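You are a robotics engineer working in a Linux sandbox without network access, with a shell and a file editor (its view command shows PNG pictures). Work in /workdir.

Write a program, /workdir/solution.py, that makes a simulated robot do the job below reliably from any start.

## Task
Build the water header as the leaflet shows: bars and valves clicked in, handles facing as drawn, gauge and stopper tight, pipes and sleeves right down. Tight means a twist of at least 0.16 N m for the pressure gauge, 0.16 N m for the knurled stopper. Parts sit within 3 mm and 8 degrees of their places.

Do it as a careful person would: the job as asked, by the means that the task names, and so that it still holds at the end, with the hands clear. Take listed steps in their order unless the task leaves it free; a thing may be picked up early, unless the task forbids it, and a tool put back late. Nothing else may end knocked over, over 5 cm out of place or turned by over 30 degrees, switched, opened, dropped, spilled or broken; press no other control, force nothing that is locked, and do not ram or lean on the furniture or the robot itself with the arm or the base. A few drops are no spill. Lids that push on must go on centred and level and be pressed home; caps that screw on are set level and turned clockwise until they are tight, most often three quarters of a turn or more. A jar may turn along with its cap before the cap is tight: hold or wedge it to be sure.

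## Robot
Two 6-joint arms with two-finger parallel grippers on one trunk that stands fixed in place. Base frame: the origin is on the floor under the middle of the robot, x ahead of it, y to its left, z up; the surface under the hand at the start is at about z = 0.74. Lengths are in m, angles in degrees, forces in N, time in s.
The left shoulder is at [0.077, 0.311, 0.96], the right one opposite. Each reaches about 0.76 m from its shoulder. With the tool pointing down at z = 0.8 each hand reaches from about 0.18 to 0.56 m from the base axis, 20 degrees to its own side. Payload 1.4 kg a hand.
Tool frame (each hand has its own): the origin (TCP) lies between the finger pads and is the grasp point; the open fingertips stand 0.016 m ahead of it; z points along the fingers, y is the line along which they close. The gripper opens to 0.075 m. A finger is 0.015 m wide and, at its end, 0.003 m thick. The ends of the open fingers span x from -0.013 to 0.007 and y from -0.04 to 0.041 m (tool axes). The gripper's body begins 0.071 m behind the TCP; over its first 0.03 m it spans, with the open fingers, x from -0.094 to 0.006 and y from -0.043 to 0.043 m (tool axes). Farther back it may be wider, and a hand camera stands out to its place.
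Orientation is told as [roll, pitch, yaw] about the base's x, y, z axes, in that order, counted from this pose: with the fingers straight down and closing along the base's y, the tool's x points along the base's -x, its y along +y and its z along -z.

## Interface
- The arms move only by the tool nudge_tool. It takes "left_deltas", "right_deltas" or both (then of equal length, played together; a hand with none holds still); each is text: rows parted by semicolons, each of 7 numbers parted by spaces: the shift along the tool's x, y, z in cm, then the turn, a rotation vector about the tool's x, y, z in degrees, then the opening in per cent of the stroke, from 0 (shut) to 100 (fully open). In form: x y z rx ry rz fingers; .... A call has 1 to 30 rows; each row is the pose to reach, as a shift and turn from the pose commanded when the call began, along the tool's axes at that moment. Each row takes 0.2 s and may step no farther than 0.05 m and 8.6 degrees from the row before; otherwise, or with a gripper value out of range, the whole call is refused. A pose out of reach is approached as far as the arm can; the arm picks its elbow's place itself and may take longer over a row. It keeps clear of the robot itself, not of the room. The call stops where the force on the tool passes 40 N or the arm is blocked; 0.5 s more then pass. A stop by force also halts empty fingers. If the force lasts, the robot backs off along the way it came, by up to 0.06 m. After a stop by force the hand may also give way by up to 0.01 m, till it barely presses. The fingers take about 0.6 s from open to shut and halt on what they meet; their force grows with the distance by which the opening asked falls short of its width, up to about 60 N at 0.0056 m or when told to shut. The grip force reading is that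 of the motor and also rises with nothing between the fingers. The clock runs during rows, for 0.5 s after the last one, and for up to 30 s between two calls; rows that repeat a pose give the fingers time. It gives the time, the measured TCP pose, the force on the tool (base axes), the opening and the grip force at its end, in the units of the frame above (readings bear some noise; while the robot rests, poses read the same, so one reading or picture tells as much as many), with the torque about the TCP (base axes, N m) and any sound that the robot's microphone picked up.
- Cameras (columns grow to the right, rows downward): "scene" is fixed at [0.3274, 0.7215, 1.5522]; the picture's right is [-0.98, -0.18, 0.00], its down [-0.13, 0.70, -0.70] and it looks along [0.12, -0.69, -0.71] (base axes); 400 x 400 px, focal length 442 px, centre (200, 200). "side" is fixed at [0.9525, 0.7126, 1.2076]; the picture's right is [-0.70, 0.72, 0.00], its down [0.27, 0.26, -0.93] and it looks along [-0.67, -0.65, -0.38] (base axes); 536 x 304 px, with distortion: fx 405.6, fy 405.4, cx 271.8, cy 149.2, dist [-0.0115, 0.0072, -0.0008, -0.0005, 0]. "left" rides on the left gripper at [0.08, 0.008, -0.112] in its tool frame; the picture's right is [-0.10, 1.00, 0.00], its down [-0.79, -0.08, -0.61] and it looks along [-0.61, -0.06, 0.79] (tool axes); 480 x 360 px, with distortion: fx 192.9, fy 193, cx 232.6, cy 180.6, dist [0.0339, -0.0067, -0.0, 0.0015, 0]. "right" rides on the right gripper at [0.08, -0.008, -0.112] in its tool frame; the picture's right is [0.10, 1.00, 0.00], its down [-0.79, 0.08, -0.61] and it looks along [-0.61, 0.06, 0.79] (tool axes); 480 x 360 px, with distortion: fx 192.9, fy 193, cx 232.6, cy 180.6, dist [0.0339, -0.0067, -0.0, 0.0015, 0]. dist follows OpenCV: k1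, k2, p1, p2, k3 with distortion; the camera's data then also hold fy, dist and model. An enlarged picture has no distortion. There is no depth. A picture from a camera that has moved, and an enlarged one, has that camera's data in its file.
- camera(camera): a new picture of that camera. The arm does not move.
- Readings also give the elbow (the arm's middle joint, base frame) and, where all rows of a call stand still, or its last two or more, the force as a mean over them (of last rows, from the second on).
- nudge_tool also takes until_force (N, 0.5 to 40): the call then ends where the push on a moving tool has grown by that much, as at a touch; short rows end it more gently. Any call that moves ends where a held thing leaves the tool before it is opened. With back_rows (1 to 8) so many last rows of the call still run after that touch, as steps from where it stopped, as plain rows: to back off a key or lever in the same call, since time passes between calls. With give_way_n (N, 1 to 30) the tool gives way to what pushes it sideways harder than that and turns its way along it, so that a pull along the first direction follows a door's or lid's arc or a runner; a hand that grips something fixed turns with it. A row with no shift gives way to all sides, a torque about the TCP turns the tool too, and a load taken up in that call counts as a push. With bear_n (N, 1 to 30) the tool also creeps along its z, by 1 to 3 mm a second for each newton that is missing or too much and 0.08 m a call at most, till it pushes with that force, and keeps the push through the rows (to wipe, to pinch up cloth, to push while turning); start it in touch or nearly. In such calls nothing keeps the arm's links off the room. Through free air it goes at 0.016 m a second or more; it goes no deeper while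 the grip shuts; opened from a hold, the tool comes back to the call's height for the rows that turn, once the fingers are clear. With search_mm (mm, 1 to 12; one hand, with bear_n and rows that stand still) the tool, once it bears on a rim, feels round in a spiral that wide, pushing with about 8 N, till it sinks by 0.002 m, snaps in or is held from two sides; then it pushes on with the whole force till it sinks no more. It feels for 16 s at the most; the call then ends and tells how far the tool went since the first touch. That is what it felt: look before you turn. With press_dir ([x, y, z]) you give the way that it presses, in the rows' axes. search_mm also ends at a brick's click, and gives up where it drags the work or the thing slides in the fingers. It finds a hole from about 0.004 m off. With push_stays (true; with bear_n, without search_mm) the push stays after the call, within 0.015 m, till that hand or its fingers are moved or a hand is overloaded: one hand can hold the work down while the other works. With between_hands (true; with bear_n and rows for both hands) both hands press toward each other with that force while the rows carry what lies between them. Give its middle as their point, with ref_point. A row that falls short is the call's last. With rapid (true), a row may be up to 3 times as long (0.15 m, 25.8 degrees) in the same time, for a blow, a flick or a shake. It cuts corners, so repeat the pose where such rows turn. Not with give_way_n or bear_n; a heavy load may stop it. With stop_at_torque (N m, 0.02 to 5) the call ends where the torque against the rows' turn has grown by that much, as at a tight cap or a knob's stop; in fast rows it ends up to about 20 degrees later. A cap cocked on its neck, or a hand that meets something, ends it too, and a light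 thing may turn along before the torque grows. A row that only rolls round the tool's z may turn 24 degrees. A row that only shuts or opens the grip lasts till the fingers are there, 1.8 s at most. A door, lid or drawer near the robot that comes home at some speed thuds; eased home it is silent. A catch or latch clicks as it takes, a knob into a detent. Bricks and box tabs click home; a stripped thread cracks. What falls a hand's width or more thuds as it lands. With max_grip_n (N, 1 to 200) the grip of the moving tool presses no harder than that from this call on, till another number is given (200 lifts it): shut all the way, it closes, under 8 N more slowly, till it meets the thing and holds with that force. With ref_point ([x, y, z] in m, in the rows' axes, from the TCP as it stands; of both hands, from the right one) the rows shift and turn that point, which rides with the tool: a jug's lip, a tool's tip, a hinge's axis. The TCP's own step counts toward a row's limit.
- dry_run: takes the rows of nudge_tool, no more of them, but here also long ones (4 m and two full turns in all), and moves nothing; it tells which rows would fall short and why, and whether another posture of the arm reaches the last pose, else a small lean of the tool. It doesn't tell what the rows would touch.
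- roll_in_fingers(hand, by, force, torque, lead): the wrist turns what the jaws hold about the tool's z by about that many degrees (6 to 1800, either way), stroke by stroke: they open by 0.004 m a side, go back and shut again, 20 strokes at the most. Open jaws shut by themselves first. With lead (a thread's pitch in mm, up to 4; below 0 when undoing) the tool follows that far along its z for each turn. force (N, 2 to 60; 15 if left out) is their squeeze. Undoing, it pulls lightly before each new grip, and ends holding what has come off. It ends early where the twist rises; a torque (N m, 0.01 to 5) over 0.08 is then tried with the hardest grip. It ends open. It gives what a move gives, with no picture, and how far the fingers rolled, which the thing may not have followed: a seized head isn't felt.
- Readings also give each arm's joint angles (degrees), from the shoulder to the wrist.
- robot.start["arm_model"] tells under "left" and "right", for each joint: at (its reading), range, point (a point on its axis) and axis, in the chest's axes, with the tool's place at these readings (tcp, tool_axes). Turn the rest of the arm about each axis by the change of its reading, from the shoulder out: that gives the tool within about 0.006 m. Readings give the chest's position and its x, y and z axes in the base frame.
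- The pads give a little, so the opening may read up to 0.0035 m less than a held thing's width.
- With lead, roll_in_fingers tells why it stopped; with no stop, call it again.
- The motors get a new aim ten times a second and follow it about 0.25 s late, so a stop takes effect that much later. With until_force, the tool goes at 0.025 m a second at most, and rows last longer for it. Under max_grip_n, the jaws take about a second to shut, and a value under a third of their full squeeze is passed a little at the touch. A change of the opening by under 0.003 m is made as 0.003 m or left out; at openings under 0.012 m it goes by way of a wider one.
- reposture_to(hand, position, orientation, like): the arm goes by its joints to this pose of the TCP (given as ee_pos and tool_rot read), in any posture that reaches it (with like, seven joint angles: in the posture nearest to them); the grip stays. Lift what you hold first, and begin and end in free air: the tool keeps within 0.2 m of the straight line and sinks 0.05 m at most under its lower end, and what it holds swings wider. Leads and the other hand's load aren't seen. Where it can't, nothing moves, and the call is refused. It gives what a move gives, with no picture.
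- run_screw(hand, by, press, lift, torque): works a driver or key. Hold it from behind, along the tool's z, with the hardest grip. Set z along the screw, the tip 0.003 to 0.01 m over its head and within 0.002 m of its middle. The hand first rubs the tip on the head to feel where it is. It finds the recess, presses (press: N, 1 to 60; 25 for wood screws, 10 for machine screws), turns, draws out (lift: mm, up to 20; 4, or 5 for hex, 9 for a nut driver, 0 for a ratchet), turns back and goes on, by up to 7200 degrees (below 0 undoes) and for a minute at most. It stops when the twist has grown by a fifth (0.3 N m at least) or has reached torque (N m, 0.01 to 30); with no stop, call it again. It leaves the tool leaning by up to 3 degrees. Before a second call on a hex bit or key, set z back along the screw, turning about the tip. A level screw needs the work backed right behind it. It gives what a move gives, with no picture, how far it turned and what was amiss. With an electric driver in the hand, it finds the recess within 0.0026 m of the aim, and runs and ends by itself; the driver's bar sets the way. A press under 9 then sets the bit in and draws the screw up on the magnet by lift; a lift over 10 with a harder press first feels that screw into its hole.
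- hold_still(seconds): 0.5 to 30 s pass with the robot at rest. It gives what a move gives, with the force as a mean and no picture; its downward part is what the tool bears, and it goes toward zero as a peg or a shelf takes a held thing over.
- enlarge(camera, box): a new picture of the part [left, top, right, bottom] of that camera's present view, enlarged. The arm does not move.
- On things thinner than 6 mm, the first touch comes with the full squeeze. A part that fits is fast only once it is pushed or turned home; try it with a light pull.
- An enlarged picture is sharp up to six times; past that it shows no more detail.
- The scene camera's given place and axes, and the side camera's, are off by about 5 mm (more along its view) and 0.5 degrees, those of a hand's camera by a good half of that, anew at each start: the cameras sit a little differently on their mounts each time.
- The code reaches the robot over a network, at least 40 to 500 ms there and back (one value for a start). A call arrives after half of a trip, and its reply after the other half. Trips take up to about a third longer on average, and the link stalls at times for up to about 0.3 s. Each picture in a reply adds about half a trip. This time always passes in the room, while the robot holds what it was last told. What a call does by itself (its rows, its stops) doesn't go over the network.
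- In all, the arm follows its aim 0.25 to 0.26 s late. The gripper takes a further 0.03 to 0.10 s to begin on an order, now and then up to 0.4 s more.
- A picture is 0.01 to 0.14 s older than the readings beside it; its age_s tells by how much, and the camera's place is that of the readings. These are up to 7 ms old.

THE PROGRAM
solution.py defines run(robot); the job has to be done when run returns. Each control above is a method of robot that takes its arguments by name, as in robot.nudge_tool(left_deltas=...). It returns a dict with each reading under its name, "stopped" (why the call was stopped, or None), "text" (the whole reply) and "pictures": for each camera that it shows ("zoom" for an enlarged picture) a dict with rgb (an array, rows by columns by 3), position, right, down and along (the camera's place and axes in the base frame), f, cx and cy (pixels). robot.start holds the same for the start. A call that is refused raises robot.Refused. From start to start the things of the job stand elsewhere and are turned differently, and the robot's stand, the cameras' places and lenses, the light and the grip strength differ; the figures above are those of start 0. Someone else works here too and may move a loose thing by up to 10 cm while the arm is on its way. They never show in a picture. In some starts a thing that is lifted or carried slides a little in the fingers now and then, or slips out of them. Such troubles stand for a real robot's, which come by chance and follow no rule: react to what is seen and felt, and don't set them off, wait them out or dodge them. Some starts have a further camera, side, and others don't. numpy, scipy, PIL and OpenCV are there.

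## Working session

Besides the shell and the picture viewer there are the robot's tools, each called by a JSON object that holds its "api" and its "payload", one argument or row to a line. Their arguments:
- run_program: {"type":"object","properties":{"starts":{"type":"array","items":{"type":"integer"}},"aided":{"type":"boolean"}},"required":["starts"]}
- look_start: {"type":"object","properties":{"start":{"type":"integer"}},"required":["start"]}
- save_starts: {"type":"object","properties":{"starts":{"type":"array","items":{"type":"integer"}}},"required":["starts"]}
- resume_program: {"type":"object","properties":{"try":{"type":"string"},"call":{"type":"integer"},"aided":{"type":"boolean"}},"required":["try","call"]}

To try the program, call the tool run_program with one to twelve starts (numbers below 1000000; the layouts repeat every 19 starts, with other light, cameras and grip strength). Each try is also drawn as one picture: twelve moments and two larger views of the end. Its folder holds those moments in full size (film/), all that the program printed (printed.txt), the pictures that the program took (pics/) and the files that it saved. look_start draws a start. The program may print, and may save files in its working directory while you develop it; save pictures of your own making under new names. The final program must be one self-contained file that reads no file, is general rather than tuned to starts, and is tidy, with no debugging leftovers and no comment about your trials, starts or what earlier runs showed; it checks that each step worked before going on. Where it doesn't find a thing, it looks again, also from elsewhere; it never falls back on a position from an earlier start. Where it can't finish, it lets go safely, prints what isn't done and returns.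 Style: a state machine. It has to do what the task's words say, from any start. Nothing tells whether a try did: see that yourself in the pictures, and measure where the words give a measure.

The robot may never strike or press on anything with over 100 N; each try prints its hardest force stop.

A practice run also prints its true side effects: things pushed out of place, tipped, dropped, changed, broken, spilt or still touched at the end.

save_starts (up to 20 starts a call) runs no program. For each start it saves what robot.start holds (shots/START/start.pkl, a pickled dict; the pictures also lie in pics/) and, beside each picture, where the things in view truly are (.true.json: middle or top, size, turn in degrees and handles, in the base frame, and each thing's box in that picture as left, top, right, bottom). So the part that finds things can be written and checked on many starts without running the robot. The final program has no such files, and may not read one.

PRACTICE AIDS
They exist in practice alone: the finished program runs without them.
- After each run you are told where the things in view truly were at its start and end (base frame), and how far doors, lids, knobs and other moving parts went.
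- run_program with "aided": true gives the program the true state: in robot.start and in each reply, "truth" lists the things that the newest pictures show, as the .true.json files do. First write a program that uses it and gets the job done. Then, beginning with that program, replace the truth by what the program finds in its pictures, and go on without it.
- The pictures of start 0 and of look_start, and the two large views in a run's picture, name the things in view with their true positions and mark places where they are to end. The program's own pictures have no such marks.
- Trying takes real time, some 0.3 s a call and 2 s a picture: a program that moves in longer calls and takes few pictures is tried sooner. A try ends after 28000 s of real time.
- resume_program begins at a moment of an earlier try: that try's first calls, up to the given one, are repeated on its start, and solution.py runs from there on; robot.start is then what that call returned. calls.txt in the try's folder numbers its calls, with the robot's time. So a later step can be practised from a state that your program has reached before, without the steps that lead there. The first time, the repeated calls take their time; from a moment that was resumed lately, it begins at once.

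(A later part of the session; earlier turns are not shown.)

```bash
cd /workdir && cat src/10_solids.py src/40_plan.py | head -350; cat debug.py; cat exp/r2.py; cat exp/t_slid.py
```

```text
# ---------------------------------------------------------------- solids

BENCH, WOOD, BRASS, COPPER, RED, BLUE, DARK, PALE, STEEL, PAPER, SHADE, ANY = range(12)


class Solid:
    """A convex block of up to eight faces, or a cylinder along its own z."""

    def __init__(self, material, frame, half, radius=0.0, bore=0.0, corners=None, crisp=1.0):
        self.material, self.frame, self.half = material, frame, half
        self.radius, self.bore, self.crisp = radius, bore, crisp
        self.planes = np.tile([0, 0, 1, -9.0], (8, 1))
        if corners is None:
            self.planes[:2] = [[0, 0, 1, -half[2]], [0, 0, -1, -half[2]]]
            self.reach = np.hypot(radius, half[2])
            self.edges = self.rims()
            corners = np.vstack([radius * circle(12) + half[2] * end for end in (Z, -Z)])
        else:
            self.hull = ConvexHull(corners)
            first = np.unique(self.hull.equations.round(4) + 0.0, axis=0, return_index=True)[1]
            self.planes[:len(first)] = self.hull.equations[first]
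            self.reach = norm(corners).max()
            self.edges = self.creases()
        self.corners = carry(frame, corners)

    def rims(self):
        """Rows of point, direction and the two faces' normals, one for each mm of edge."""
        rows = []
        for radius in filter(None, (self.radius, self.bore)):
            out = circle(int(2 * np.pi * radius / MM))
            for end in (Z, -Z):
                cap = np.broadcast_to(end, out.shape)
                wall = out if radius == self.radius else cap
                rows.append(np.c_[radius * out + self.half[2] * end, np.cross(Z, out), cap, wall])
        return np.vstack(rows)

    def creases(self):
        hull, rows = self.hull, [np.zeros((0, 12))]
        for face, others in enumerate(hull.neighbors):
            for other in others[others > face] if self.crisp else ():
                one, two = hull.equations[[face, other], :3]
                a, b = hull.points[np.intersect1d(hull.simplices[face], hull.simplices[other])]
                count = int(norm(b - a) / MM)
                if one @ two < 0.99 and count > 2:
                    points = np.linspace(a, b, count + 1)[1:-1]
                    rows.append(np.c_[points, np.tile(np.r_[unit(b - a), one, two], (count - 1, 1))])
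        return np.vstack(rows)

    def skin(self, step):
        """Points spread over the surface, in the shape's frame."""
        if self.radius:
            ring = circle(max(6, int(2 * np.pi * self.radius / step))) * self.radius
            levels = np.linspace(-1, 1, 2 + int(2 * self.half[2] / step)) * self.half[2]
            points = [ring + z * Z for z in levels] + [ring[::2] / 2 + z * Z for z in levels[[0, -1]]]
        else:
            points = [self.hull.points]
            for a, b, c in self.hull.points[self.hull.simplices]:
                n = 1 + int(1.3 * max(norm(b - a), norm(c - a), norm(c - b)) / step)
                i, j = np.triu_indices(n + 1)
                points.append(a + np.outer(i / n, b - a) + np.outer(1 - j / n, c - a))
        points = np.vstack(points)
        return carry(self.frame, points[np.unique((1.3 * points / step).round(), axis=0, return_index=True)[1]])


def circle(count):
    angles = np.arange(count) * 2 * np.pi / count
    return np.c_[np.cos(angles), np.sin(angles), 0 * angles]


def block(material, corners, crisp=1.0):
    """The convex hull of corners given in mm."""
    corners = np.array(corners, float) * MM
    low, high = corners.min(0), corners.max(0)
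    middle = (low + high) / 2
    return Solid(material, pose(middle), (high - low) / 2, corners=corners - middle, crisp=crisp)


def box(material, xs, ys, zs, crisp=1.0):
    return block(material, [(x, y, z) for x in xs for y in ys for z in zs], crisp)


def nut(material, flats, zs, y=0.0, spin=0.0, crisp=1.0):
    ring = circle(6) @ turn(spin * DEG * Z).T * flats / np.sqrt(3)
    return block(material, np.vstack([ring + [0, y, z] for z in zs]), crisp)


def rod(material, radius, span, axis=Z, at=(0, 0, 0), bore=0.0, crisp=1.0):
    frame = pose((np.array(at) + axis * np.mean(span)) * MM, turn_onto(Z, axis))
    half = np.array([radius, radius, abs(span[1] - span[0]) / 2]) * MM
    return Solid(material, frame, half, radius * MM, bore * MM, crisp=crisp)


class Shape:
    """Solids joined rigidly."""

    FIELDS = ("material", "frame", "half", "radius", "bore", "crisp", "planes", "reach")

    def __init__(self, solids):
        self.solids = solids
        for name in self.FIELDS:
            setattr(self, name, np.array([getattr(s, name) for s in solids]))
        centres = self.frame[:, :3, 3]
        spans = (abs(self.frame[:, :3, :3]) @ self.half[..., None])[..., 0]
        self.low, self.high = (centres - spans).min(0), (centres + spans).max(0)
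        self.middle, self.size = (self.low + self.high) / 2, norm(self.high - self.low) / 2
        self.centroid = np.average(centres, 0, self.half.prod(1))
        self.round = bool(self.radius.all())
        self.reversible = self.round and len(solids) == 1
        self.flat = (self.high - self.low)[0] > 0.06
        self.skins = {}

    def skin(self, step):
        if step not in self.skins:
            self.skins[step] = np.vstack([s.skin(step) for s in self.solids])
        return self.skins[step]

    @cached_property
    def swatches(self):
        """Points on the surface with their normals, materials and signs; rare materials get more than their share."""
        scene, ways, rows = Scene([Body("", self, pose())]), unit(RNG.normal(size=(24, 3))), []
        for way in np.vstack([ways, -ways]):
            eye = self.middle + way
            rays = unit(RNG.uniform(self.low, self.high, (150, 3)) - eye)
            depth, solid, material, normal = scene.cast(eye, rays)
            rows.append(np.c_[eye + depth[:, None] * rays, normal, material, 1 + 0 * depth][solid >= 0])
        rows = np.vstack(rows)
        if self.flat:
            rows = np.vstack([self.margin(), rows[np.isin(rows[:, 6], (RED, BLUE))]])
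        chosen = [RNG.permutation(np.nonzero(rows[:, 6] == m)[0]) for m in np.unique(rows[:, 6])]
        counts = np.sqrt([len(c) for c in chosen])
        total = 260 if self.flat else 130
        rows = rows[np.concatenate([c[:int(1 + total * n / counts.sum())] for c, n in zip(chosen, counts)])]
        return rows[:, :3], rows[:, 3:6], rows[:, 6].astype(int), rows[:, 7].astype(np.int8)

    def margin(self):
        """Swatches just inside the upper face of the first solid, and with the other sign just outside it."""
        solid, ring = self.solids[0], circle(600)[:, :2]
        plane = solid.hull.equations[solid.hull.equations[:, 2].argmax()]
        corners = solid.corners[abs(solid.hull.points @ plane[:3] + plane[3]) < 1e-6]
        _, spans, axes = np.linalg.svd(corners - corners.mean(0))
        signs = np.resize([1, -1], len(ring))
        halves = spans[:2] / 2 - (signs * RNG.uniform(3 * MM, 20 * MM, len(ring)))[:, None]
        points = corners.mean(0) + ring / abs(ring).max(1)[:, None] * halves @ axes[:2]
        return np.c_[points, np.tile(np.r_[plane[:3], solid.material], (len(ring), 1)), signs]

    @cached_property
    def postures(self):
        """Turns in which the shape may be found, leaving aside a turn about the vertical."""
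        if self.high[1] > 0.05:
            return turn(np.outer(np.arange(4) * np.pi / 2, Y))
        lying = turn(np.pi / 2 * Y) @ turn(np.outer(np.arange(8) * np.pi / 4, Z))
        return np.concatenate([lying, [np.eye(3)] * 7, [turn(np.pi * Y)]])

    @cached_property
    def hull(self):
        points = self.skin(max(4 * MM, self.size / 12))
        return points[ConvexHull(points).vertices]


class Body:
    """A shape at a pose; cov tells how well that pose is known (None: exactly)."""

    def __init__(self, name, shape, frame, cov=None, holder=None):
        self.name, self.shape, self.frame, self.cov, self.holder = name, shape, frame, cov, holder
        self.support = self.seen = self.quality = self.merit = 0.0
        self.inspected = False

    @property
    def middle(self):
        return carry(self.frame, self.shape.middle)

    def corners(self):
        """For each solid, points whose hull it is."""
        return [carry(self.frame, solid.corners) for solid in self.shape.solids]

    def surround(self, margin):
        """Points that enclose the body with a margin."""
        return carry(self.frame, np.array(list(product(*zip(self.shape.low - margin, self.shape.high + margin)))))

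    def loosen(self, *spreads):
        if self.cov is not None:
            self.cov = self.cov + doubt(*spreads)

    def rock(self, pivot, angle):
        """Allows for a lean by so many degrees about a pivot."""
        ways = np.c_[np.cross([X, Y], self.middle - pivot), [X, Y]] * angle * DEG
        self.cov = self.cov + ways.T @ ways

    def put(self, frame):
        """Gives the body a new pose; its covariance turns with it."""
        if self.cov is not None:
            self.cov = turned_doubt(self.cov, frame[:3, :3] @ self.frame[:3, :3].T)
        self.frame = frame


class Scene:
    """The solids of several bodies in the base frame, for rays and distances."""

    def __init__(self, bodies):
        self.bodies = bodies
        for name in Shape.FIELDS:
            setattr(self, name, np.concatenate([getattr(b.shape, name) for b in bodies]))
        self.solids = [s for b in bodies for s in b.shape.solids]
        self.owner = np.concatenate([[i] * len(b.shape.solids) for i, b in enumerate(bodies)])
        self.frame = np.array([b.frame for b in bodies])[self.owner] @ self.frame
        self.axes, self.centre = self.frame[:, :3, :3], self.frame[:, :3, 3]

    def cast(self, eye, rays):
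        """Depth, solid, material and normal of what unit rays from one eye meet first."""
        towards = self.centre - eye
        slack = (towards ** 2).sum(1) - self.reach ** 2
        ray, solid = np.nonzero(rays @ towards.T > np.where(slack > 0, np.sqrt(abs(slack)), -9))
        start = np.einsum("mi,mij->mj", -towards, self.axes)
        height = (np.einsum("mki,mi->mk", self.planes[..., :3], start) + self.planes[..., 3])[solid]
        start, way = start[solid], np.einsum("ni,nij->nj", rays[ray], self.axes[solid])
        normals = self.planes[solid, :, :3]
        rate = np.einsum("nki,ni->nk", normals, way) + 1e-12
        times = -height / rate
        entries = np.where(rate < 0, times, -9)
        enter, leave = entries.max(1), np.where(rate > 0, times, 9).min(1)
        normal = normals[np.arange(len(ray)), entries.argmax(1)]
        radius = np.where(self.radius[solid] > 0, self.radius[solid], 99)
        a = (way[:, :2] ** 2).sum(1) + 1e-12
        b = (way[:, :2] * start[:, :2]).sum(1)
        square = b * b - a * ((start[:, :2] ** 2).sum(1) - radius ** 2)
        root = np.sqrt(abs(square))
        on_wall = (-b - root) / a > enter
        enter = np.where(on_wall, (-b - root) / a, enter)
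        met = (square > 0) & (enter > 0) & (enter < np.minimum(leave, (root - b) / a))
        inside = norm((start + enter[:, None] * way)[:, :2]) < self.bore[solid]
        enter = np.where(inside, (np.sqrt(abs(square - a * (radius ** 2 - self.bore[solid] ** 2))) - b) / a, enter)
        outward = unit((start + enter[:, None] * way) * [1, 1, 0])
        normal = np.where(on_wall[:, None], outward, np.where(inside[:, None], -outward, normal))
        hits = np.nonzero(met & (enter < leave))[0]
        hits = hits[np.argsort(-enter[hits])]
        out = np.full(len(rays), 9.0), np.full(len(rays), -1), np.full(len(rays), ANY), np.zeros_like(rays)
        normal = np.einsum("nij,nj->ni", self.axes[solid[hits]], normal[hits])
        for target, value in zip(out, (enter[hits], solid[hits], self.material[solid[hits]], normal)):
            target[ray[hits]] = value
        return out

    def distance(self, points, limit=0.03):
        """How far each point is from the nearest solid, up to a limit."""
        flat = points.reshape(-1, 3).astype(np.float32)
        out = np.full(len(flat), limit, np.float32)
        spans = (abs(self.axes) @ self.half[..., None])[..., 0] + limit
        lows, highs = self.centre - spans, self.centre + spans
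        near = (lows < flat.max(0)).all(1) & (highs > flat.min(0)).all(1)
        columns = np.ascontiguousarray(flat.T)
        for owner in np.unique(self.owner[near]):
            group = np.nonzero(near & (self.owner == owner))[0]
            close = inside_box(columns, lows[group].min(0), highs[group].max(0))
            nearby = columns[:, close]
            for i in group if len(close) else ():
                chosen = close[inside_box(nearby, lows[i], highs[i])]
                if len(chosen):
                    local = self.axes[i].T @ (flat[chosen] - self.centre[i]).T
                    gap = (self.planes[i, :, :3] @ local + self.planes[i, :, 3:]).max(0)
                    if self.radius[i]:
                        gap = np.maximum(gap, np.hypot(local[0], local[1]) - self.radius[i])
                    out[chosen] = np.minimum(out[chosen], gap)
        return out.reshape(points.shape[:-1])


def inside_box(columns, low, high):
    low, high = low.astype(np.float32)[:, None], high.astype(np.float32)[:, None]
    return np.nonzero(((columns > low) & (columns < high)).all(0))[0]


# ---------------------------------------------------------------- ways

def clearances(arm, frames, opening, scene, load=None, margin=0.0):
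    """For each tool frame, the least room between the arm and the scene (30 mm at most); bulky parts keep a margin."""
    out = [np.zeros(0)]
    for start in range(0, len(frames), 200):
        points, radii = arm.probes(frames[start:start + 200], opening, load)
        wide = radii > 10 * MM
        out.append(np.minimum((scene.distance(points[:, wide], 0.075 + margin) - radii[wide]).min(1) - margin,
                              (scene.distance(points[:, ~wide], 0.034) - radii[~wide]).min(1)))
    return np.minimum(np.concatenate(out), 0.03)


class Router:
    """Finds a path of joint readings that keeps an arm and its load clear of a scene."""

    ROOM = 22 * MM

    def __init__(self, arm, scene):
        self.arm, self.scene, self.load = arm, scene, arm.load()
        self.opening = max(arm.width, arm.opening)

    def room(self, path):
        return clearances(self.arm, self.arm.model.frame(path), self.opening, self.scene, self.load)

    def raised(self, q, height, way=Z):
        """The farthest of a few poses straight above q, or along another way, that is within reach."""
        frames = shifted(self.arm.model.frame(q), np.outer([1, 0.7, 0.4], height * way))
        return next((p for p in self.arm.model.joints(frames) if slack(p) > 2 * DEG), q)

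    def leg(self, a, b):
        frames = tool_frame(self.arm.hand, np.linspace(a, b, 9))
        steps = difference(frames[1:], frames[:-1])
        length = np.maximum(norm(steps[:, :3]), 0.3 * norm(steps[:, 3:])).sum()
        return np.linspace(a, b, int(length / 0.011) + 2)[1:]

    def candidates(self, start, goal):
        yield []
        for first, second in ((0.04, 0.04), (0.09, 0.04), (0.04, 0.09), (0.1, 0.1), (0.17, 0.17)):
            yield [self.raised(start, first), self.raised(goal, second)]
        for i in range(120):
            ends = [self.raised(q, RNG.uniform(0.02, 0.12), blend(pose(Z), pose(-frame[:3, 2]), RNG.random())[:3, 3])
                    for q, frame in ((start, self.arm.frame), (goal, self.arm.model.frame(goal)))]
            middle = np.mean(ends, 0) - np.array([0, 15, 0, 0, 0, 0]) * DEG + RNG.normal(size=6) * (8 + i % 60 / 2) * DEG
            if slack(middle) > 3 * DEG:
                yield [ends[0], middle, ends[1]]

    def route(self, start, goal):
        ends = self.room(np.array([start, goal]))
        best, least = None, 12 * MM
        for stops in self.candidates(start, goal):
            stops = [start] + stops + [goal]
            path = np.vstack([self.leg(a, b) for a, b in zip(stops, stops[1:])])
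            index = np.arange(len(path))
            needed = np.minimum(self.ROOM, np.minimum(ends[0] + 2 * MM * index, ends[1] + 2 * MM * index[::-1]) - MM)
            room = self.room(path)
            lack = (needed - room).max()
            if lack < least and (room > np.minimum(needed, 8 * MM) - 2 * MM).all():
                best, least = self.thinned(path, room), lack
            if least <= 0:
                break
        return best

    @staticmethod
    def thinned(path, room):
        """Fewer, longer rows where there is room; short ones near things and at the end."""
        chosen = [len(path) - 1]
        while chosen[-1] > 0:
            near = room[max(chosen[-1] - 6, 0):chosen[-1] + 4].min()
            chosen.append(max(chosen[-1] - int(np.clip(near / (7 * MM), 1, min(4, len(chosen)))), 0))
        return path[chosen[::-1]]


# ---- development only
import pickle, time, os, traceback
np.set_printoptions(precision=2,suppress=True,linewidth=200)
class DBG: calls=0; t0=time.time(); fits=0; simt=0; pics=True; truth=None; file=None
def log(*a):
    if DBG.file is None: DBG.file=open('log.txt','a')
    print('[%d %.0fs r%.0f]'%(DBG.calls,DBG.simt,time.time()-DBG.t0),*a,file=DBG.file,flush=True)
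def fmt(d): return '%s mm %s deg'%((d[:3]/MM).round(1),(d[3:]/DEG).round(1))
def desc(T):
    z=T[:3,2]; return 'at %s az %.0f tilt %.0f'%((T[:3,3]/MM).round(1),np.arctan2(z[1],z[0])/DEG,np.arccos(np.clip(-z[2],-1,1))/DEG)
class Proxy:
    def __init__(s,r): s.r=r; s.start=r.start; s.Refused=r.Refused; DBG.truth=r.start.get('truth'); s.last=r.start
    def __getattr__(s,n):
        f=getattr(s.r,n)
        def g(**k):
            DBG.calls+=1
            r=f(**k); DBG.simt=r.get('time_s',DBG.simt)
            if 'truth' in r: DBG.truth=r['truth']
            if n not in('camera','enlarge'):
                s.last=r; h=k.get('hand') or ('left' if 'left_deltas' in k else 'right')
                extra=[l for l in r['text'].split('\n') if l and not l.startswith(('left_','right_','chest','time_s','truth','stops so far')) and 'joints allow' not in l]
                o={a:b for a,b in k.items() if 'deltas' not in a and a not in('position','orientation','hand','like')}
                if set(o)-{'max_grip_n'} or (extra and n!='reposture_to') or DBG.verbose: log('   call',n,h,o,'F',r[h+'_ft_force'],'w',r[h+'_gripper_width'],'|',' / '.join(extra)[:500])
            return r
        return g
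DBG.verbose=False
def overlay(view,outline,k=1,text=''):
    im=cv2.resize(np.clip(view.rgb[...,::-1],0,255).astype('u1'),None,fx=k,fy=k,interpolation=cv2.INTER_CUBIC)
    for p,s in zip((outline.pixels+.5)*k-.5,getattr(outline,'share',np.ones(len(outline.points)))):
        cv2.circle(im,(int(p[0]*16),int(p[1]*16)),10,(0,255,0) if s>.4 else (255,0,255),-1,cv2.LINE_AA,4)
    cv2.putText(im,text,(3,12),0,.42,(255,255,0)); return im
_fit=Cell.fit
def _dfit(self,views,*a,**k):
    T=[x.frame for x in self.arms]; t=time.time(); f=_fit(self,views,*a,**k); out=[]
    for i,(view,o) in enumerate(zip(views,f.outlines)):
        if DBG.pics:
            os.makedirs('fit',exist_ok=True); cv2.imwrite('fit/%04d_%d.jpg'%(DBG.calls,i),overlay(view,o,1,''))
        out.append('%.2f/%d'%((o.share*o.length).sum()/(o.length.sum()+1e-9),len(o.points)))
    if DBG.fitlog: log('   fit',*[x.hand[0]+' '+fmt(difference(x.frame,t0))+(' held %.2f'%x.held.support if x.held else '') for x,t0 in zip(self.arms,T) if x.palm in f.slots],'sup',*out,'%.1fs'%(time.time()-t))
    return f
Cell.fit=_dfit
def _named():
    out={}
    for n,v in list(globals().items()):
        if isinstance(v,(Shape,type,Fitting)) and not n.startswith('_'): out[n]=v
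        elif isinstance(v,dict) and n.isupper(): out.update({(n,k):x for k,x in v.items() if isinstance(x,Shape) and not isinstance(k,Shape)})
        elif isinstance(v,list) and n.isupper(): out.update({(n,k):x for k,x in enumerate(v) if isinstance(x,Shape)})
    out.update({('State',s.name):s for s in State})
    return out
def checkpoint(obj,name):
    ids={id(v):k for k,v in _named().items()}
    class P(pickle.Pickler):
        def reducer_override(s,o):
            if isinstance(o,View): return View.__new__,(View,),{k:v for k,v in o.__dict__.items() if k not in('rgb','blurred','hidden') or (o in obj.views and k!='blurred')}|{'blurred':{}}
            return NotImplemented
        def persistent_id(s,o): return 'robot' if isinstance(o,Proxy) else ids.get(id(o))
    os.makedirs('ck',exist_ok=True)
    P(open('ck/%04d_%s.pkl'%(DBG.calls,name),'wb')).dump((obj,DBG.calls))
def restore(f,robot=None):
    names=_named()
    class U(pickle.Unpickler):
        def persistent_load(s,k): return robot if k=='robot' else names[k]
    obj,DBG.calls=U(open(f,'rb')).load(); return obj
_strive=Cell.strive
def _dstrive(self,arm,aims,**k):
    q=arm.q; lag=arm.lag.copy(); dr=arm.droop(q); import sys; who=sys._getframe(1).f_code.co_name; _strive(self,arm,aims,**k)
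    with open('trace.pkl','ab') as f: pickle.dump(dict(n=DBG.calls,who=who,hand=arm.hand,aims=np.array(aims),q0=q,q1=arm.q,lag=lag,stick=arm.sticking.copy(),droop=dr,F=arm.force,T=arm.torque,stop=self.stopped,held=arm.held and arm.held.name,text=[l for l in self.text.split('\n') if l and not l.startswith(('left_','right_','chest','truth','stops so far'))]),f)
Cell.strive=_dstrive
_tap=Cell.tap
def _dtap(self,arm,step):
    q=arm.q; _tap(self,arm,step)
    if DBG.taps: log('     tap',step/DEG,'got',(arm.q-q)/DEG)
Cell.tap=_dtap
DBG.taps=False; DBG.fitlog=False; DBG.stop=None; DBG.resume=None; DBG.hook=None
def where(b): return '%s(%s t%.0f)'%(b.name,' '.join('%.0f'%x for x in b.middle/MM),angle_between(b.frame[:3,2],Z)/DEG)
def rel(seat,part):
    d=difference(inverse(seat.sunk(0))@part.frame,inverse(seat.sunk(0))@seat.target(part,0))
    return 'xy %.1f %.1f depth %.1f rot %.1f %.1f %.1f'%(d[0]/MM,d[1]/MM,-d[2]/MM,*d[3:]/DEG)
def wrap_(cls,name,after):
    f=getattr(cls,name)
    def g(self,*a,**k):
        r=f(self,*a,**k); after(self,r,*a,**k); return r
    setattr(cls,name,g)
_track=Hands.track
def _dtrack(self,arms,part,*rest):
    F=part.frame; G=part.holder is not None and [a for a in self.arms if a.held][0].grasp
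    try: return _track(self,arms,part,*rest)
    finally:
        a=[a for a in self.arms if a.held is part]
        if len(arms)==1 or not getattr(self,'seat',None): log('  track',part.name,'sup %.2f seen %.0f'%(part.support,part.seen/MM),('in hand '+fmt(difference(inverse(a[0].grasp),inverse(self.move.grip)))) if a else fmt(difference(part.frame,F)))
        else:
            land=''
            if a and self.seat.depth(part)<-.002: e=a[0].miss(inverse(a[0].grasp),self.seat.target(part,0),True)[0]; land='land %.2f %.2f'%(-e[0]/MM,-e[1]/MM)
            log('  watch sup %.2f/%.2f'%(part.support,self.seat.carrier.support),rel(self.seat,part),land)
Hands.track=_dtrack
wrap_(Hands,'has_slid',lambda s,r,a,v:r and log('  SLID',a.held.name,fmt(difference(inverse(a.grasp),inverse(s.move.grip)))))
wrap_(Hands,'lane',lambda s,r,m,f:log('  lane',(r[0]/MM).round(0),'open %.0f'%(r[1]/MM)))
wrap_(Hands,'close_in',lambda s,r,m,f,b:log('  close_in',norm(difference(m.arm.frame,m.part.frame@m.grip)[:3])<.0045,fmt(difference(m.arm.frame,m.part.frame@m.grip))))
wrap_(Hands,'right_up',lambda s,r,a,seat:seat.fitting is BARB and log('  right_up',r,(seat.overhang/MM)[:2]))
wrap_(Job,'on_review',lambda s,r:log('  review',' '.join('%s:%.1f/%.1f/%.2f'%(x.name[-5:],x.depth(x.part)/MM,norm(x.overhang)/MM,x.part.support) for x in s.seats if x.part),'DOUBT',[x.name for x in s.doubted]))
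wrap_(Cell,'calibrate_camera',lambda s,r,a,v:log('  mount',a.hand,fmt(difference(inverse(CAMERA[a.hand])@a.camera,pose()))))
wrap_(Hands,'clasp',lambda s,r,m,q:log('  clasp width %.1f want %.1f'%(m.arm.width/MM,m.width/MM)))
wrap_(Hands,'approach',lambda s,r,m:log('  approach off',fmt(difference(m.arm.frame,m.part.frame@m.grip)),'part moved',fmt(difference(m.part.frame,m.start))))
wrap_(Cell,'shove',lambda s,r,a,f,F,*x:log('  shove',F,'stop',s.stopped))
wrap_(Cell,'swing',lambda s,r,a,x:log('  swing %.1f'%(x/DEG),'F',a.force))
wrap_(Chart,'find_parts',lambda s,r,*a:log('  parts',' '.join(where(b)+'%.0f'%(100*b.quality) for b in s.loose),'MISSING',s.missing()))
wrap_(Hands,'stroke',lambda s,r,m,seat,a,b,q:log('  stroke %.0f deg grip %.0f twist %.2f'%((a-b)/DEG,q,r)))
wrap_(Hands,'examine',lambda s,r,seat:log('  examine',r,seat.name,'sup %.2f seen %.0f'%(seat.part.support,seat.part.seen/MM),rel(seat,seat.part),'filled',seat.filled,'over',(seat.overhang/MM)[:2]))
_nf=Job.note_failure
def _dnf(self):
    import sys; e=sys.exc_info()[1]; log('*** SETBACK',e if isinstance(e,Setback) else traceback.format_exc()); _nf(self)
Job.note_failure=_dnf
_step=Job.step
def _dstep(self):
    s=self.state
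    if s.name in('SURVEY','CHOOSE','ENTER','FASTEN','CHECK','RECOVER','INSPECT','REVIEW','SET_DOWN'): checkpoint(self,s.name)
    if s.name=='PICK':
        m=self.move; log('PICK',where(m.part),m.arm.hand,'cost %.1f w%.0f'%(m.cost,m.width/MM),desc(m.start@m.grip),'->',desc(m.end@m.grip),'rough' if m.rough else 'seat' if m.stand is None else 'bench','risk %.1f'%m.risk)
    elif s.name=='INSPECT': log('INSPECT',where(self.suspect),'q %.2f'%self.suspect.quality)
    else: log(s.name)
    _step(self)
Job.step=_dstep
def run(robot):
    robot=Proxy(robot)
    job=restore(DBG.resume,robot) if DBG.resume else Job(robot)
    try:
        if DBG.hook and DBG.hook(job): return
        while job.state is not State.DONE and not (DBG.stop and DBG.stop(job)): job.step()
        checkpoint(job,'END')
    except Exception: log(traceback.format_exc()); raise
    finally: log('END done',[s.name for s in job.seats if s.done].__len__(),'of 19')
DBG.stop=lambda j: j.setbacks>=8 or time.time()-DBG.t0>5000
"""replays ENTER/FASTEN checkpoints: false slides, and found ones after a made-up error"""
exec(open('/workdir/dev.py').read()); with_debug(); log=lambda *a:None
for run in sys.argv[1:]:
    P=pics_by_call(run); out=[]
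    for ck in sorted(glob.glob('/workdir/runs/%s/ck/*.pkl'%run)):
        n=int(os.path.basename(ck)[:4])
        if not re_ok(ck) if 0 else not ck.endswith(('ENTER.pkl','FASTEN.pkl','SET_DOWN.pkl')): continue
        res=[]
        for err in (0,12):
            job=restore(ck); arm=job.move.arm; part=arm.held; views=[]
            for f in [P[k] for k in(n-1,n) if 'zoom' in P.get(k,'')]:
                p=load_pic(f); p['rgb']=np.ascontiguousarray(p['rgb'])
                a=min(job.arms,key=lambda a:norm(a.eye-p['position'])); job.robot=Replay({}); job.robot.pic=p; views.append(job.snap(a))
            if not views: break
            F=part.frame; part.frame=shifted(F,err*MM*Z); arm.hold(part); it=iter(views); job.zoom=lambda *a:next(it); t=time.time()
            try: _track(job,[v.arm for v in views],part,None,(1,1,1.5,1.5))
            except Setback: pass
            d=norm(carry(part.frame,part.shape.hull)-carry(F,part.shape.hull)).max()/MM
            res.append('%.0f/%.2f'%(d,part.support)+'!'*int(d>3))
        if '!' in ''.join(res): out.append('%d%s %s %s'%(n,ck.split('_')[-1][0],part.name.split()[-1],' '.join(res)))
        else: out.append('.')
    print(run,' | '.join(out).replace('. | ','.'),flush=True)
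```

```bash
cd /workdir && cat dev.py; ./P 046_start42 1000 1075 170
```

```text
"""dev helpers: exec(open('/workdir/dev.py').read())"""
import glob, json, pickle, os, time, sys
for _f in sorted(glob.glob('/workdir/src/*.py')): exec(compile(open(_f).read(),_f,'exec'))
np.set_printoptions(precision=2,suppress=True,linewidth=170)
def load_pic(f):
    c=json.load(open(f[:-4]+'.json')); c['rgb']=cv2.imread(f)[...,::-1]; return c
def draw(view,bodies,k=1,outline=None,text=''):
    im=cv2.resize(np.clip(view.rgb[...,::-1],0,255).astype('u1'),None,fx=k,fy=k,interpolation=cv2.INTER_CUBIC)
    o=outline or Outline(view,Scene(bodies),np.ones(len(bodies),bool))
    sh=getattr(o,'share',np.ones(len(o.points)))
    for p,s in zip((o.pixels+.5)*k-.5,sh):
        cv2.circle(im,(int(p[0]*16),int(p[1]*16)),10,(0,255,0) if s>.4 else (255,0,255),-1,cv2.LINE_AA,4)
    cv2.putText(im,text,(3,12),0,.42,(255,255,0))
    return im
def sheet(ims,cols,out='/workdir/tmp/m.png'):
    h=max(i.shape[0] for i in ims); w=max(i.shape[1] for i in ims); M=np.zeros((-(-len(ims)//cols)*h,cols*w,3),'u1')
    for k,i in enumerate(ims): r,c=divmod(k,cols); M[r*h:r*h+i.shape[0],c*w:c*w+i.shape[1]]=i
    cv2.imwrite(out,M)
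def load_sv(n):
    start,rec=pickle.load(open('/workdir/data/sv/%d.pkl'%n,'rb'))
    for r in rec: r[2]['rgb']=cv2.imdecode(r[2]['rgb'],1)
    return start,rec
class Replay:
    def __init__(s,start): s.start=start; s.pic=None
    def camera(s,camera): return {'pictures':{camera:s.pic}}
def q_of(a,p): return joint_angles(a.hand,pose(p['position'],nearest_turn(np.c_[p['right'],p['down'],p['along']]))@inverse(CAMERA[a.hand]))
def replay(n,cls=None):
    start,rec=load_sv(n); c=(cls or Cell)(Replay(start)); V={'fingers':[],'survey':[],'leaflet':[],'leafzoom':[]}; q0=[a.q for a in c.arms]
    for a in c.arms: a.take(a.model.joints(leaning(np.array([.27,SHOULDER[a.hand][1]*1.47,1.0]),SHOULDER[a.hand][1]*1.4,0))); a.parked=a.q
    for tag,h,p,w,_ in rec:
        a=c.arms[h=='right']; c.robot.pic=p; a.width=w; a.take(q_of(a,p)); V[tag].append(c.snap(a)); a.take(a.parked)
    for a in c.arms:
        c.learn_tint(a,[v for v in V['survey'] if v.arm is a]); fs=[v for v in V['fingers'] if v.arm is a]
        for v in fs: v.adapt(a.tint)
        c.calibrate_camera(a,fs)
    for v in V['survey']:
        a=v.arm; a.width=v.width; a.take(v.q); c.recall(v)
        v.hidden=v.mask([p for b in a.bodies[:3]+c.other(a).bodies for p in b.corners()],int(v.f/45)); a.take(a.parked)
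    return c,V
def yawed(x,y,z,a): return pose([x,y,z],turn(Z*a*DEG))
def shape_of(n):
    col=RED if('red' in n or 'hot' in n) else BLUE
    return PIPES[col] if 'pipe' in n else SLEEVE if 'sleeve' in n else BARS[col] if 'bar' in n else VALVES[col]
TRUTH=pickle.load(open('/workdir/data/truth.pkl','rb'))
def crops(views,things,body,k=4,n=6,size=160):
    out=[]
    for v in sorted(views,key=lambda v:-v.still().sight(body))[:n]:
        v=v.still(); p,d=v.project(body.middle); r=1.25*body.shape.size*v.f/d+3; s=size/(2*r)
        M=np.array([[s,0,size/2-s*p[0]],[0,s,size/2-s*p[1]]]); im=cv2.warpAffine(np.clip(v.rgb[...,::-1],0,255).astype('u1'),M,(size,size),flags=cv2.INTER_CUBIC)
        B=things+([] if body in things else [body]); o=Outline(v,Scene(B),np.array([b is body for b in B])); o.measure(np.zeros(len(o.points))); sh=o.match(np.zeros(len(o.points)),1.3*o.step+.15*MM*o.scale)[1]
        for q,x in zip(o.pixels@M[:,:2].T+M[:,2],sh): cv2.circle(im,(int(q[0]*16),int(q[1]*16)),12,(0,255,0) if x>.4 else (255,0,255),-1,cv2.LINE_AA,4)
        out.append(np.ascontiguousarray(im[::-1,::-1]))
    while len(out)<n: out.append(np.zeros((size,size,3),'u1'))
    cv2.putText(out[0],'%s %.2f'%(body.name,body.support),(2,10),0,.38,(255,255,255))
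    return out
def with_debug():
    g=globals(); exec(compile(open('/workdir/debug.py').read(),'debug.py','exec'),g); DBG.pics=False; g['log']=print
def pics_of(run): return sorted(glob.glob('/workdir/runs/%s/pics/*.png'%run),key=lambda f:int(os.path.basename(f).split('_')[0]))
def view_of(c,f):
    p=load_pic(f); p['rgb']=np.ascontiguousarray(p['rgb'])
    a=min(c.arms,key=lambda a:norm(SHOULDER[a.hand]-p['position'])) if 'hand' not in p else c.arms[p['hand']=='right']
    c.robot=Replay({}); c.robot.pic=p; a.take(q_of(a,p)); return c.snap(a)
def tune(make,params,cases,steps=(.8,.4,.2)):
    """cases: list of (views, others, frame, cov); coordinate search on the support"""
    params=dict(params)
    def score(p):
        sh=make(**p); tot=[]
        for V,others,F,cov in cases:
            b=Body('x',sh,F,cov); f=Fit(V,others+[b],[b]).run(0,2 if cov is not None else 0)
            if cov is None: f.observe(f.cov,0); f.settle(0*f.moved,(1.3,))
            tot.append(sum((o.length*o.match(np.zeros(len(o.points)),.8*o.step+.1*MM*o.scale)[1]).sum() for o in f.outlines)/b.seen)
        return np.mean(tot)
    best=score(params)
    for st in steps:
        for k in params:
            for sg in (1,-1):
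                while True:
                    p=dict(params); p[k]=round(p[k]+sg*st,2); s=score(p)
                    if s>best: best,params=s,p
                    else: break
        print(round(best,3),params,flush=True)
    return params
def pics_by_call(run):
    calls=[int(l.split()[0]) for l in open('/workdir/runs/%s/calls.txt'%run) if l.split()[-1] in('camera','enlarge')]
    fs=[f for f in pics_of(run) if not os.path.basename(f).startswith('000_')]
    assert len(fs)==len(calls),(len(fs),len(calls))
    return dict(zip(calls,fs))
1000 examine True red pipe sup 0.83 seen 440 xy 0.2 -0.1 depth 19.8 rot -0.1 0.2 -0.0 filled True over [-0.01 -0.78]
1000 PICK blue pipe(610 446 795 t0) left cost 1.3 w16 at [606.9 445.7 793.4] az -0 tilt 30 -> at [463.4 117.6 876.4] az -17 tilt 30 seat risk 0.9
1005 track blue pipe sup 0.86 seen 212 [-8.6 -4.9 3. ] mm [-0.9 1.1 0.3] deg
1008 track blue pipe sup 0.56 seen 213 [-1. 0.1 -0.8] mm [-0.1 0.1 0.1] deg
1011 close_in True [-0.4 -0.1 -0. ] mm [0.1 1. 0.8] deg
1011 approach off [-0.4 -0.1 -0. ] mm [0.1 1. 0.8] deg part moved [0.6 -0.4 1.9] mm [-0.1 1.2 0.4] deg
1013 clasp width 15.0 want 15.8
1015 track blue pipe sup 0.72 seen 213 in hand [-0.6 -0.1 2.2] mm [0.1 -1.7 -0.1] deg
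1018 track blue pipe sup 0.66 seen 207 in hand [-0.6 0.1 2.4] mm [-0.1 -1.9 0.1] deg
1023 watch sup 0.68/0.43 xy -12.6 1.3 depth -7.9 rot 1.6 -0.6 -0.0 land -13.82 2.64
1027 watch sup 0.67/0.39 xy 2.3 -2.9 depth -12.1 rot -2.0 -0.7 0.0 land 0.26 -2.10
1030 watch sup 0.67/0.38 xy 1.8 -0.5 depth -11.3 rot -1.8 -0.6 -0.0 land -0.03 0.25
1031 swing 2.5 F [-2.8 1.2 -0.2]
1033 watch sup 0.72/0.40 xy -2.2 0.8 depth 10.0 rot 0.3 1.6 -0.0 
1033 FASTEN
1034 shove 8 stop None
1036 watch sup 0.69/0.39 xy -2.0 0.5 depth 10.2 rot 0.3 0.4 0.0 
1037 shove 14 stop None
1039 watch sup 0.71/0.38 xy 1.7 -1.3 depth 10.0 rot -0.5 -2.2 -0.0 
1040 shove 20 stop None
1042 watch sup 0.70/0.40 xy 1.7 -1.3 depth 10.2 rot 0.1 -1.2 0.0 
1043 shove 26 stop None
1045 watch sup 0.73/0.40 xy 1.7 -1.5 depth 10.1 rot -0.3 -1.1 -0.0 
1046 call nudge_tool left {} F [1.0, -0.3, -0.7] w 0.0148 | stopped in row 7 (left hand): the arm was blocked; the commanded pose is now the measured one
1046 shove 32 stop stopped in row 7 (left hand): the arm was blocked; the commanded pose is now the measured one
1048 SLID blue pipe [7.7 0.3 -6.7] mm [0. 12.2 0.2] deg
1048 watch sup 0.64/0.39 xy -2.1 1.0 depth 13.9 rot 4.0 13.2 0.0 
1051 right_up False [10.43 -1.81]
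1053 watch sup 0.68/0.39 xy -2.2 1.1 depth 13.7 rot 4.2 14.0 -0.0 
1055 right_up False [10.54 -1.54]
1057 watch sup 0.68/0.38 xy -2.2 1.0 depth 13.6 rot 4.2 13.9 0.0 
1059 right_up False [10.05 -1.62]
1061 watch sup 0.70/0.39 xy -2.2 1.0 depth 13.6 rot 4.5 14.4 0.0 
1063 right_up False [8.69 -2.6 ]
1065 watch sup 0.69/0.38 xy -2.2 1.2 depth 13.5 rot 5.8 14.1 0.0 
```

```bash
cd /workdir && ls runs/046_start42/ runs/046_start42/pics | head -20; ls runs/046_start42/fit | sed -n '/^10[01]/p' | tr '\n' ' '; ./M 3 1 runs/046_start42/fit/1015_0.jpg runs/046_start42/fit/1017_0.jpg runs/046_start42/fit/1018_0.jpg runs/046_start42/fit/1021_0.jpg runs/046_start42/fit/1023_0.jpg runs/046_start42/fit/1023_1.jpg
```

```text
runs/046_start42/:
calls.txt
ck
film
film.png
fit
log.txt
pics
printed.txt
solution.py
trace.pkl

runs/046_start42/pics:
000_left.json
000_left.png
000_right.json
000_right.png
000_scene.json
000_scene.png
000_side.json
1000_0.jpg 1000_1.jpg 1004_0.jpg 1005_0.jpg 1008_0.jpg 1015_0.jpg 1017_0.jpg 1018_0.jpg 
```

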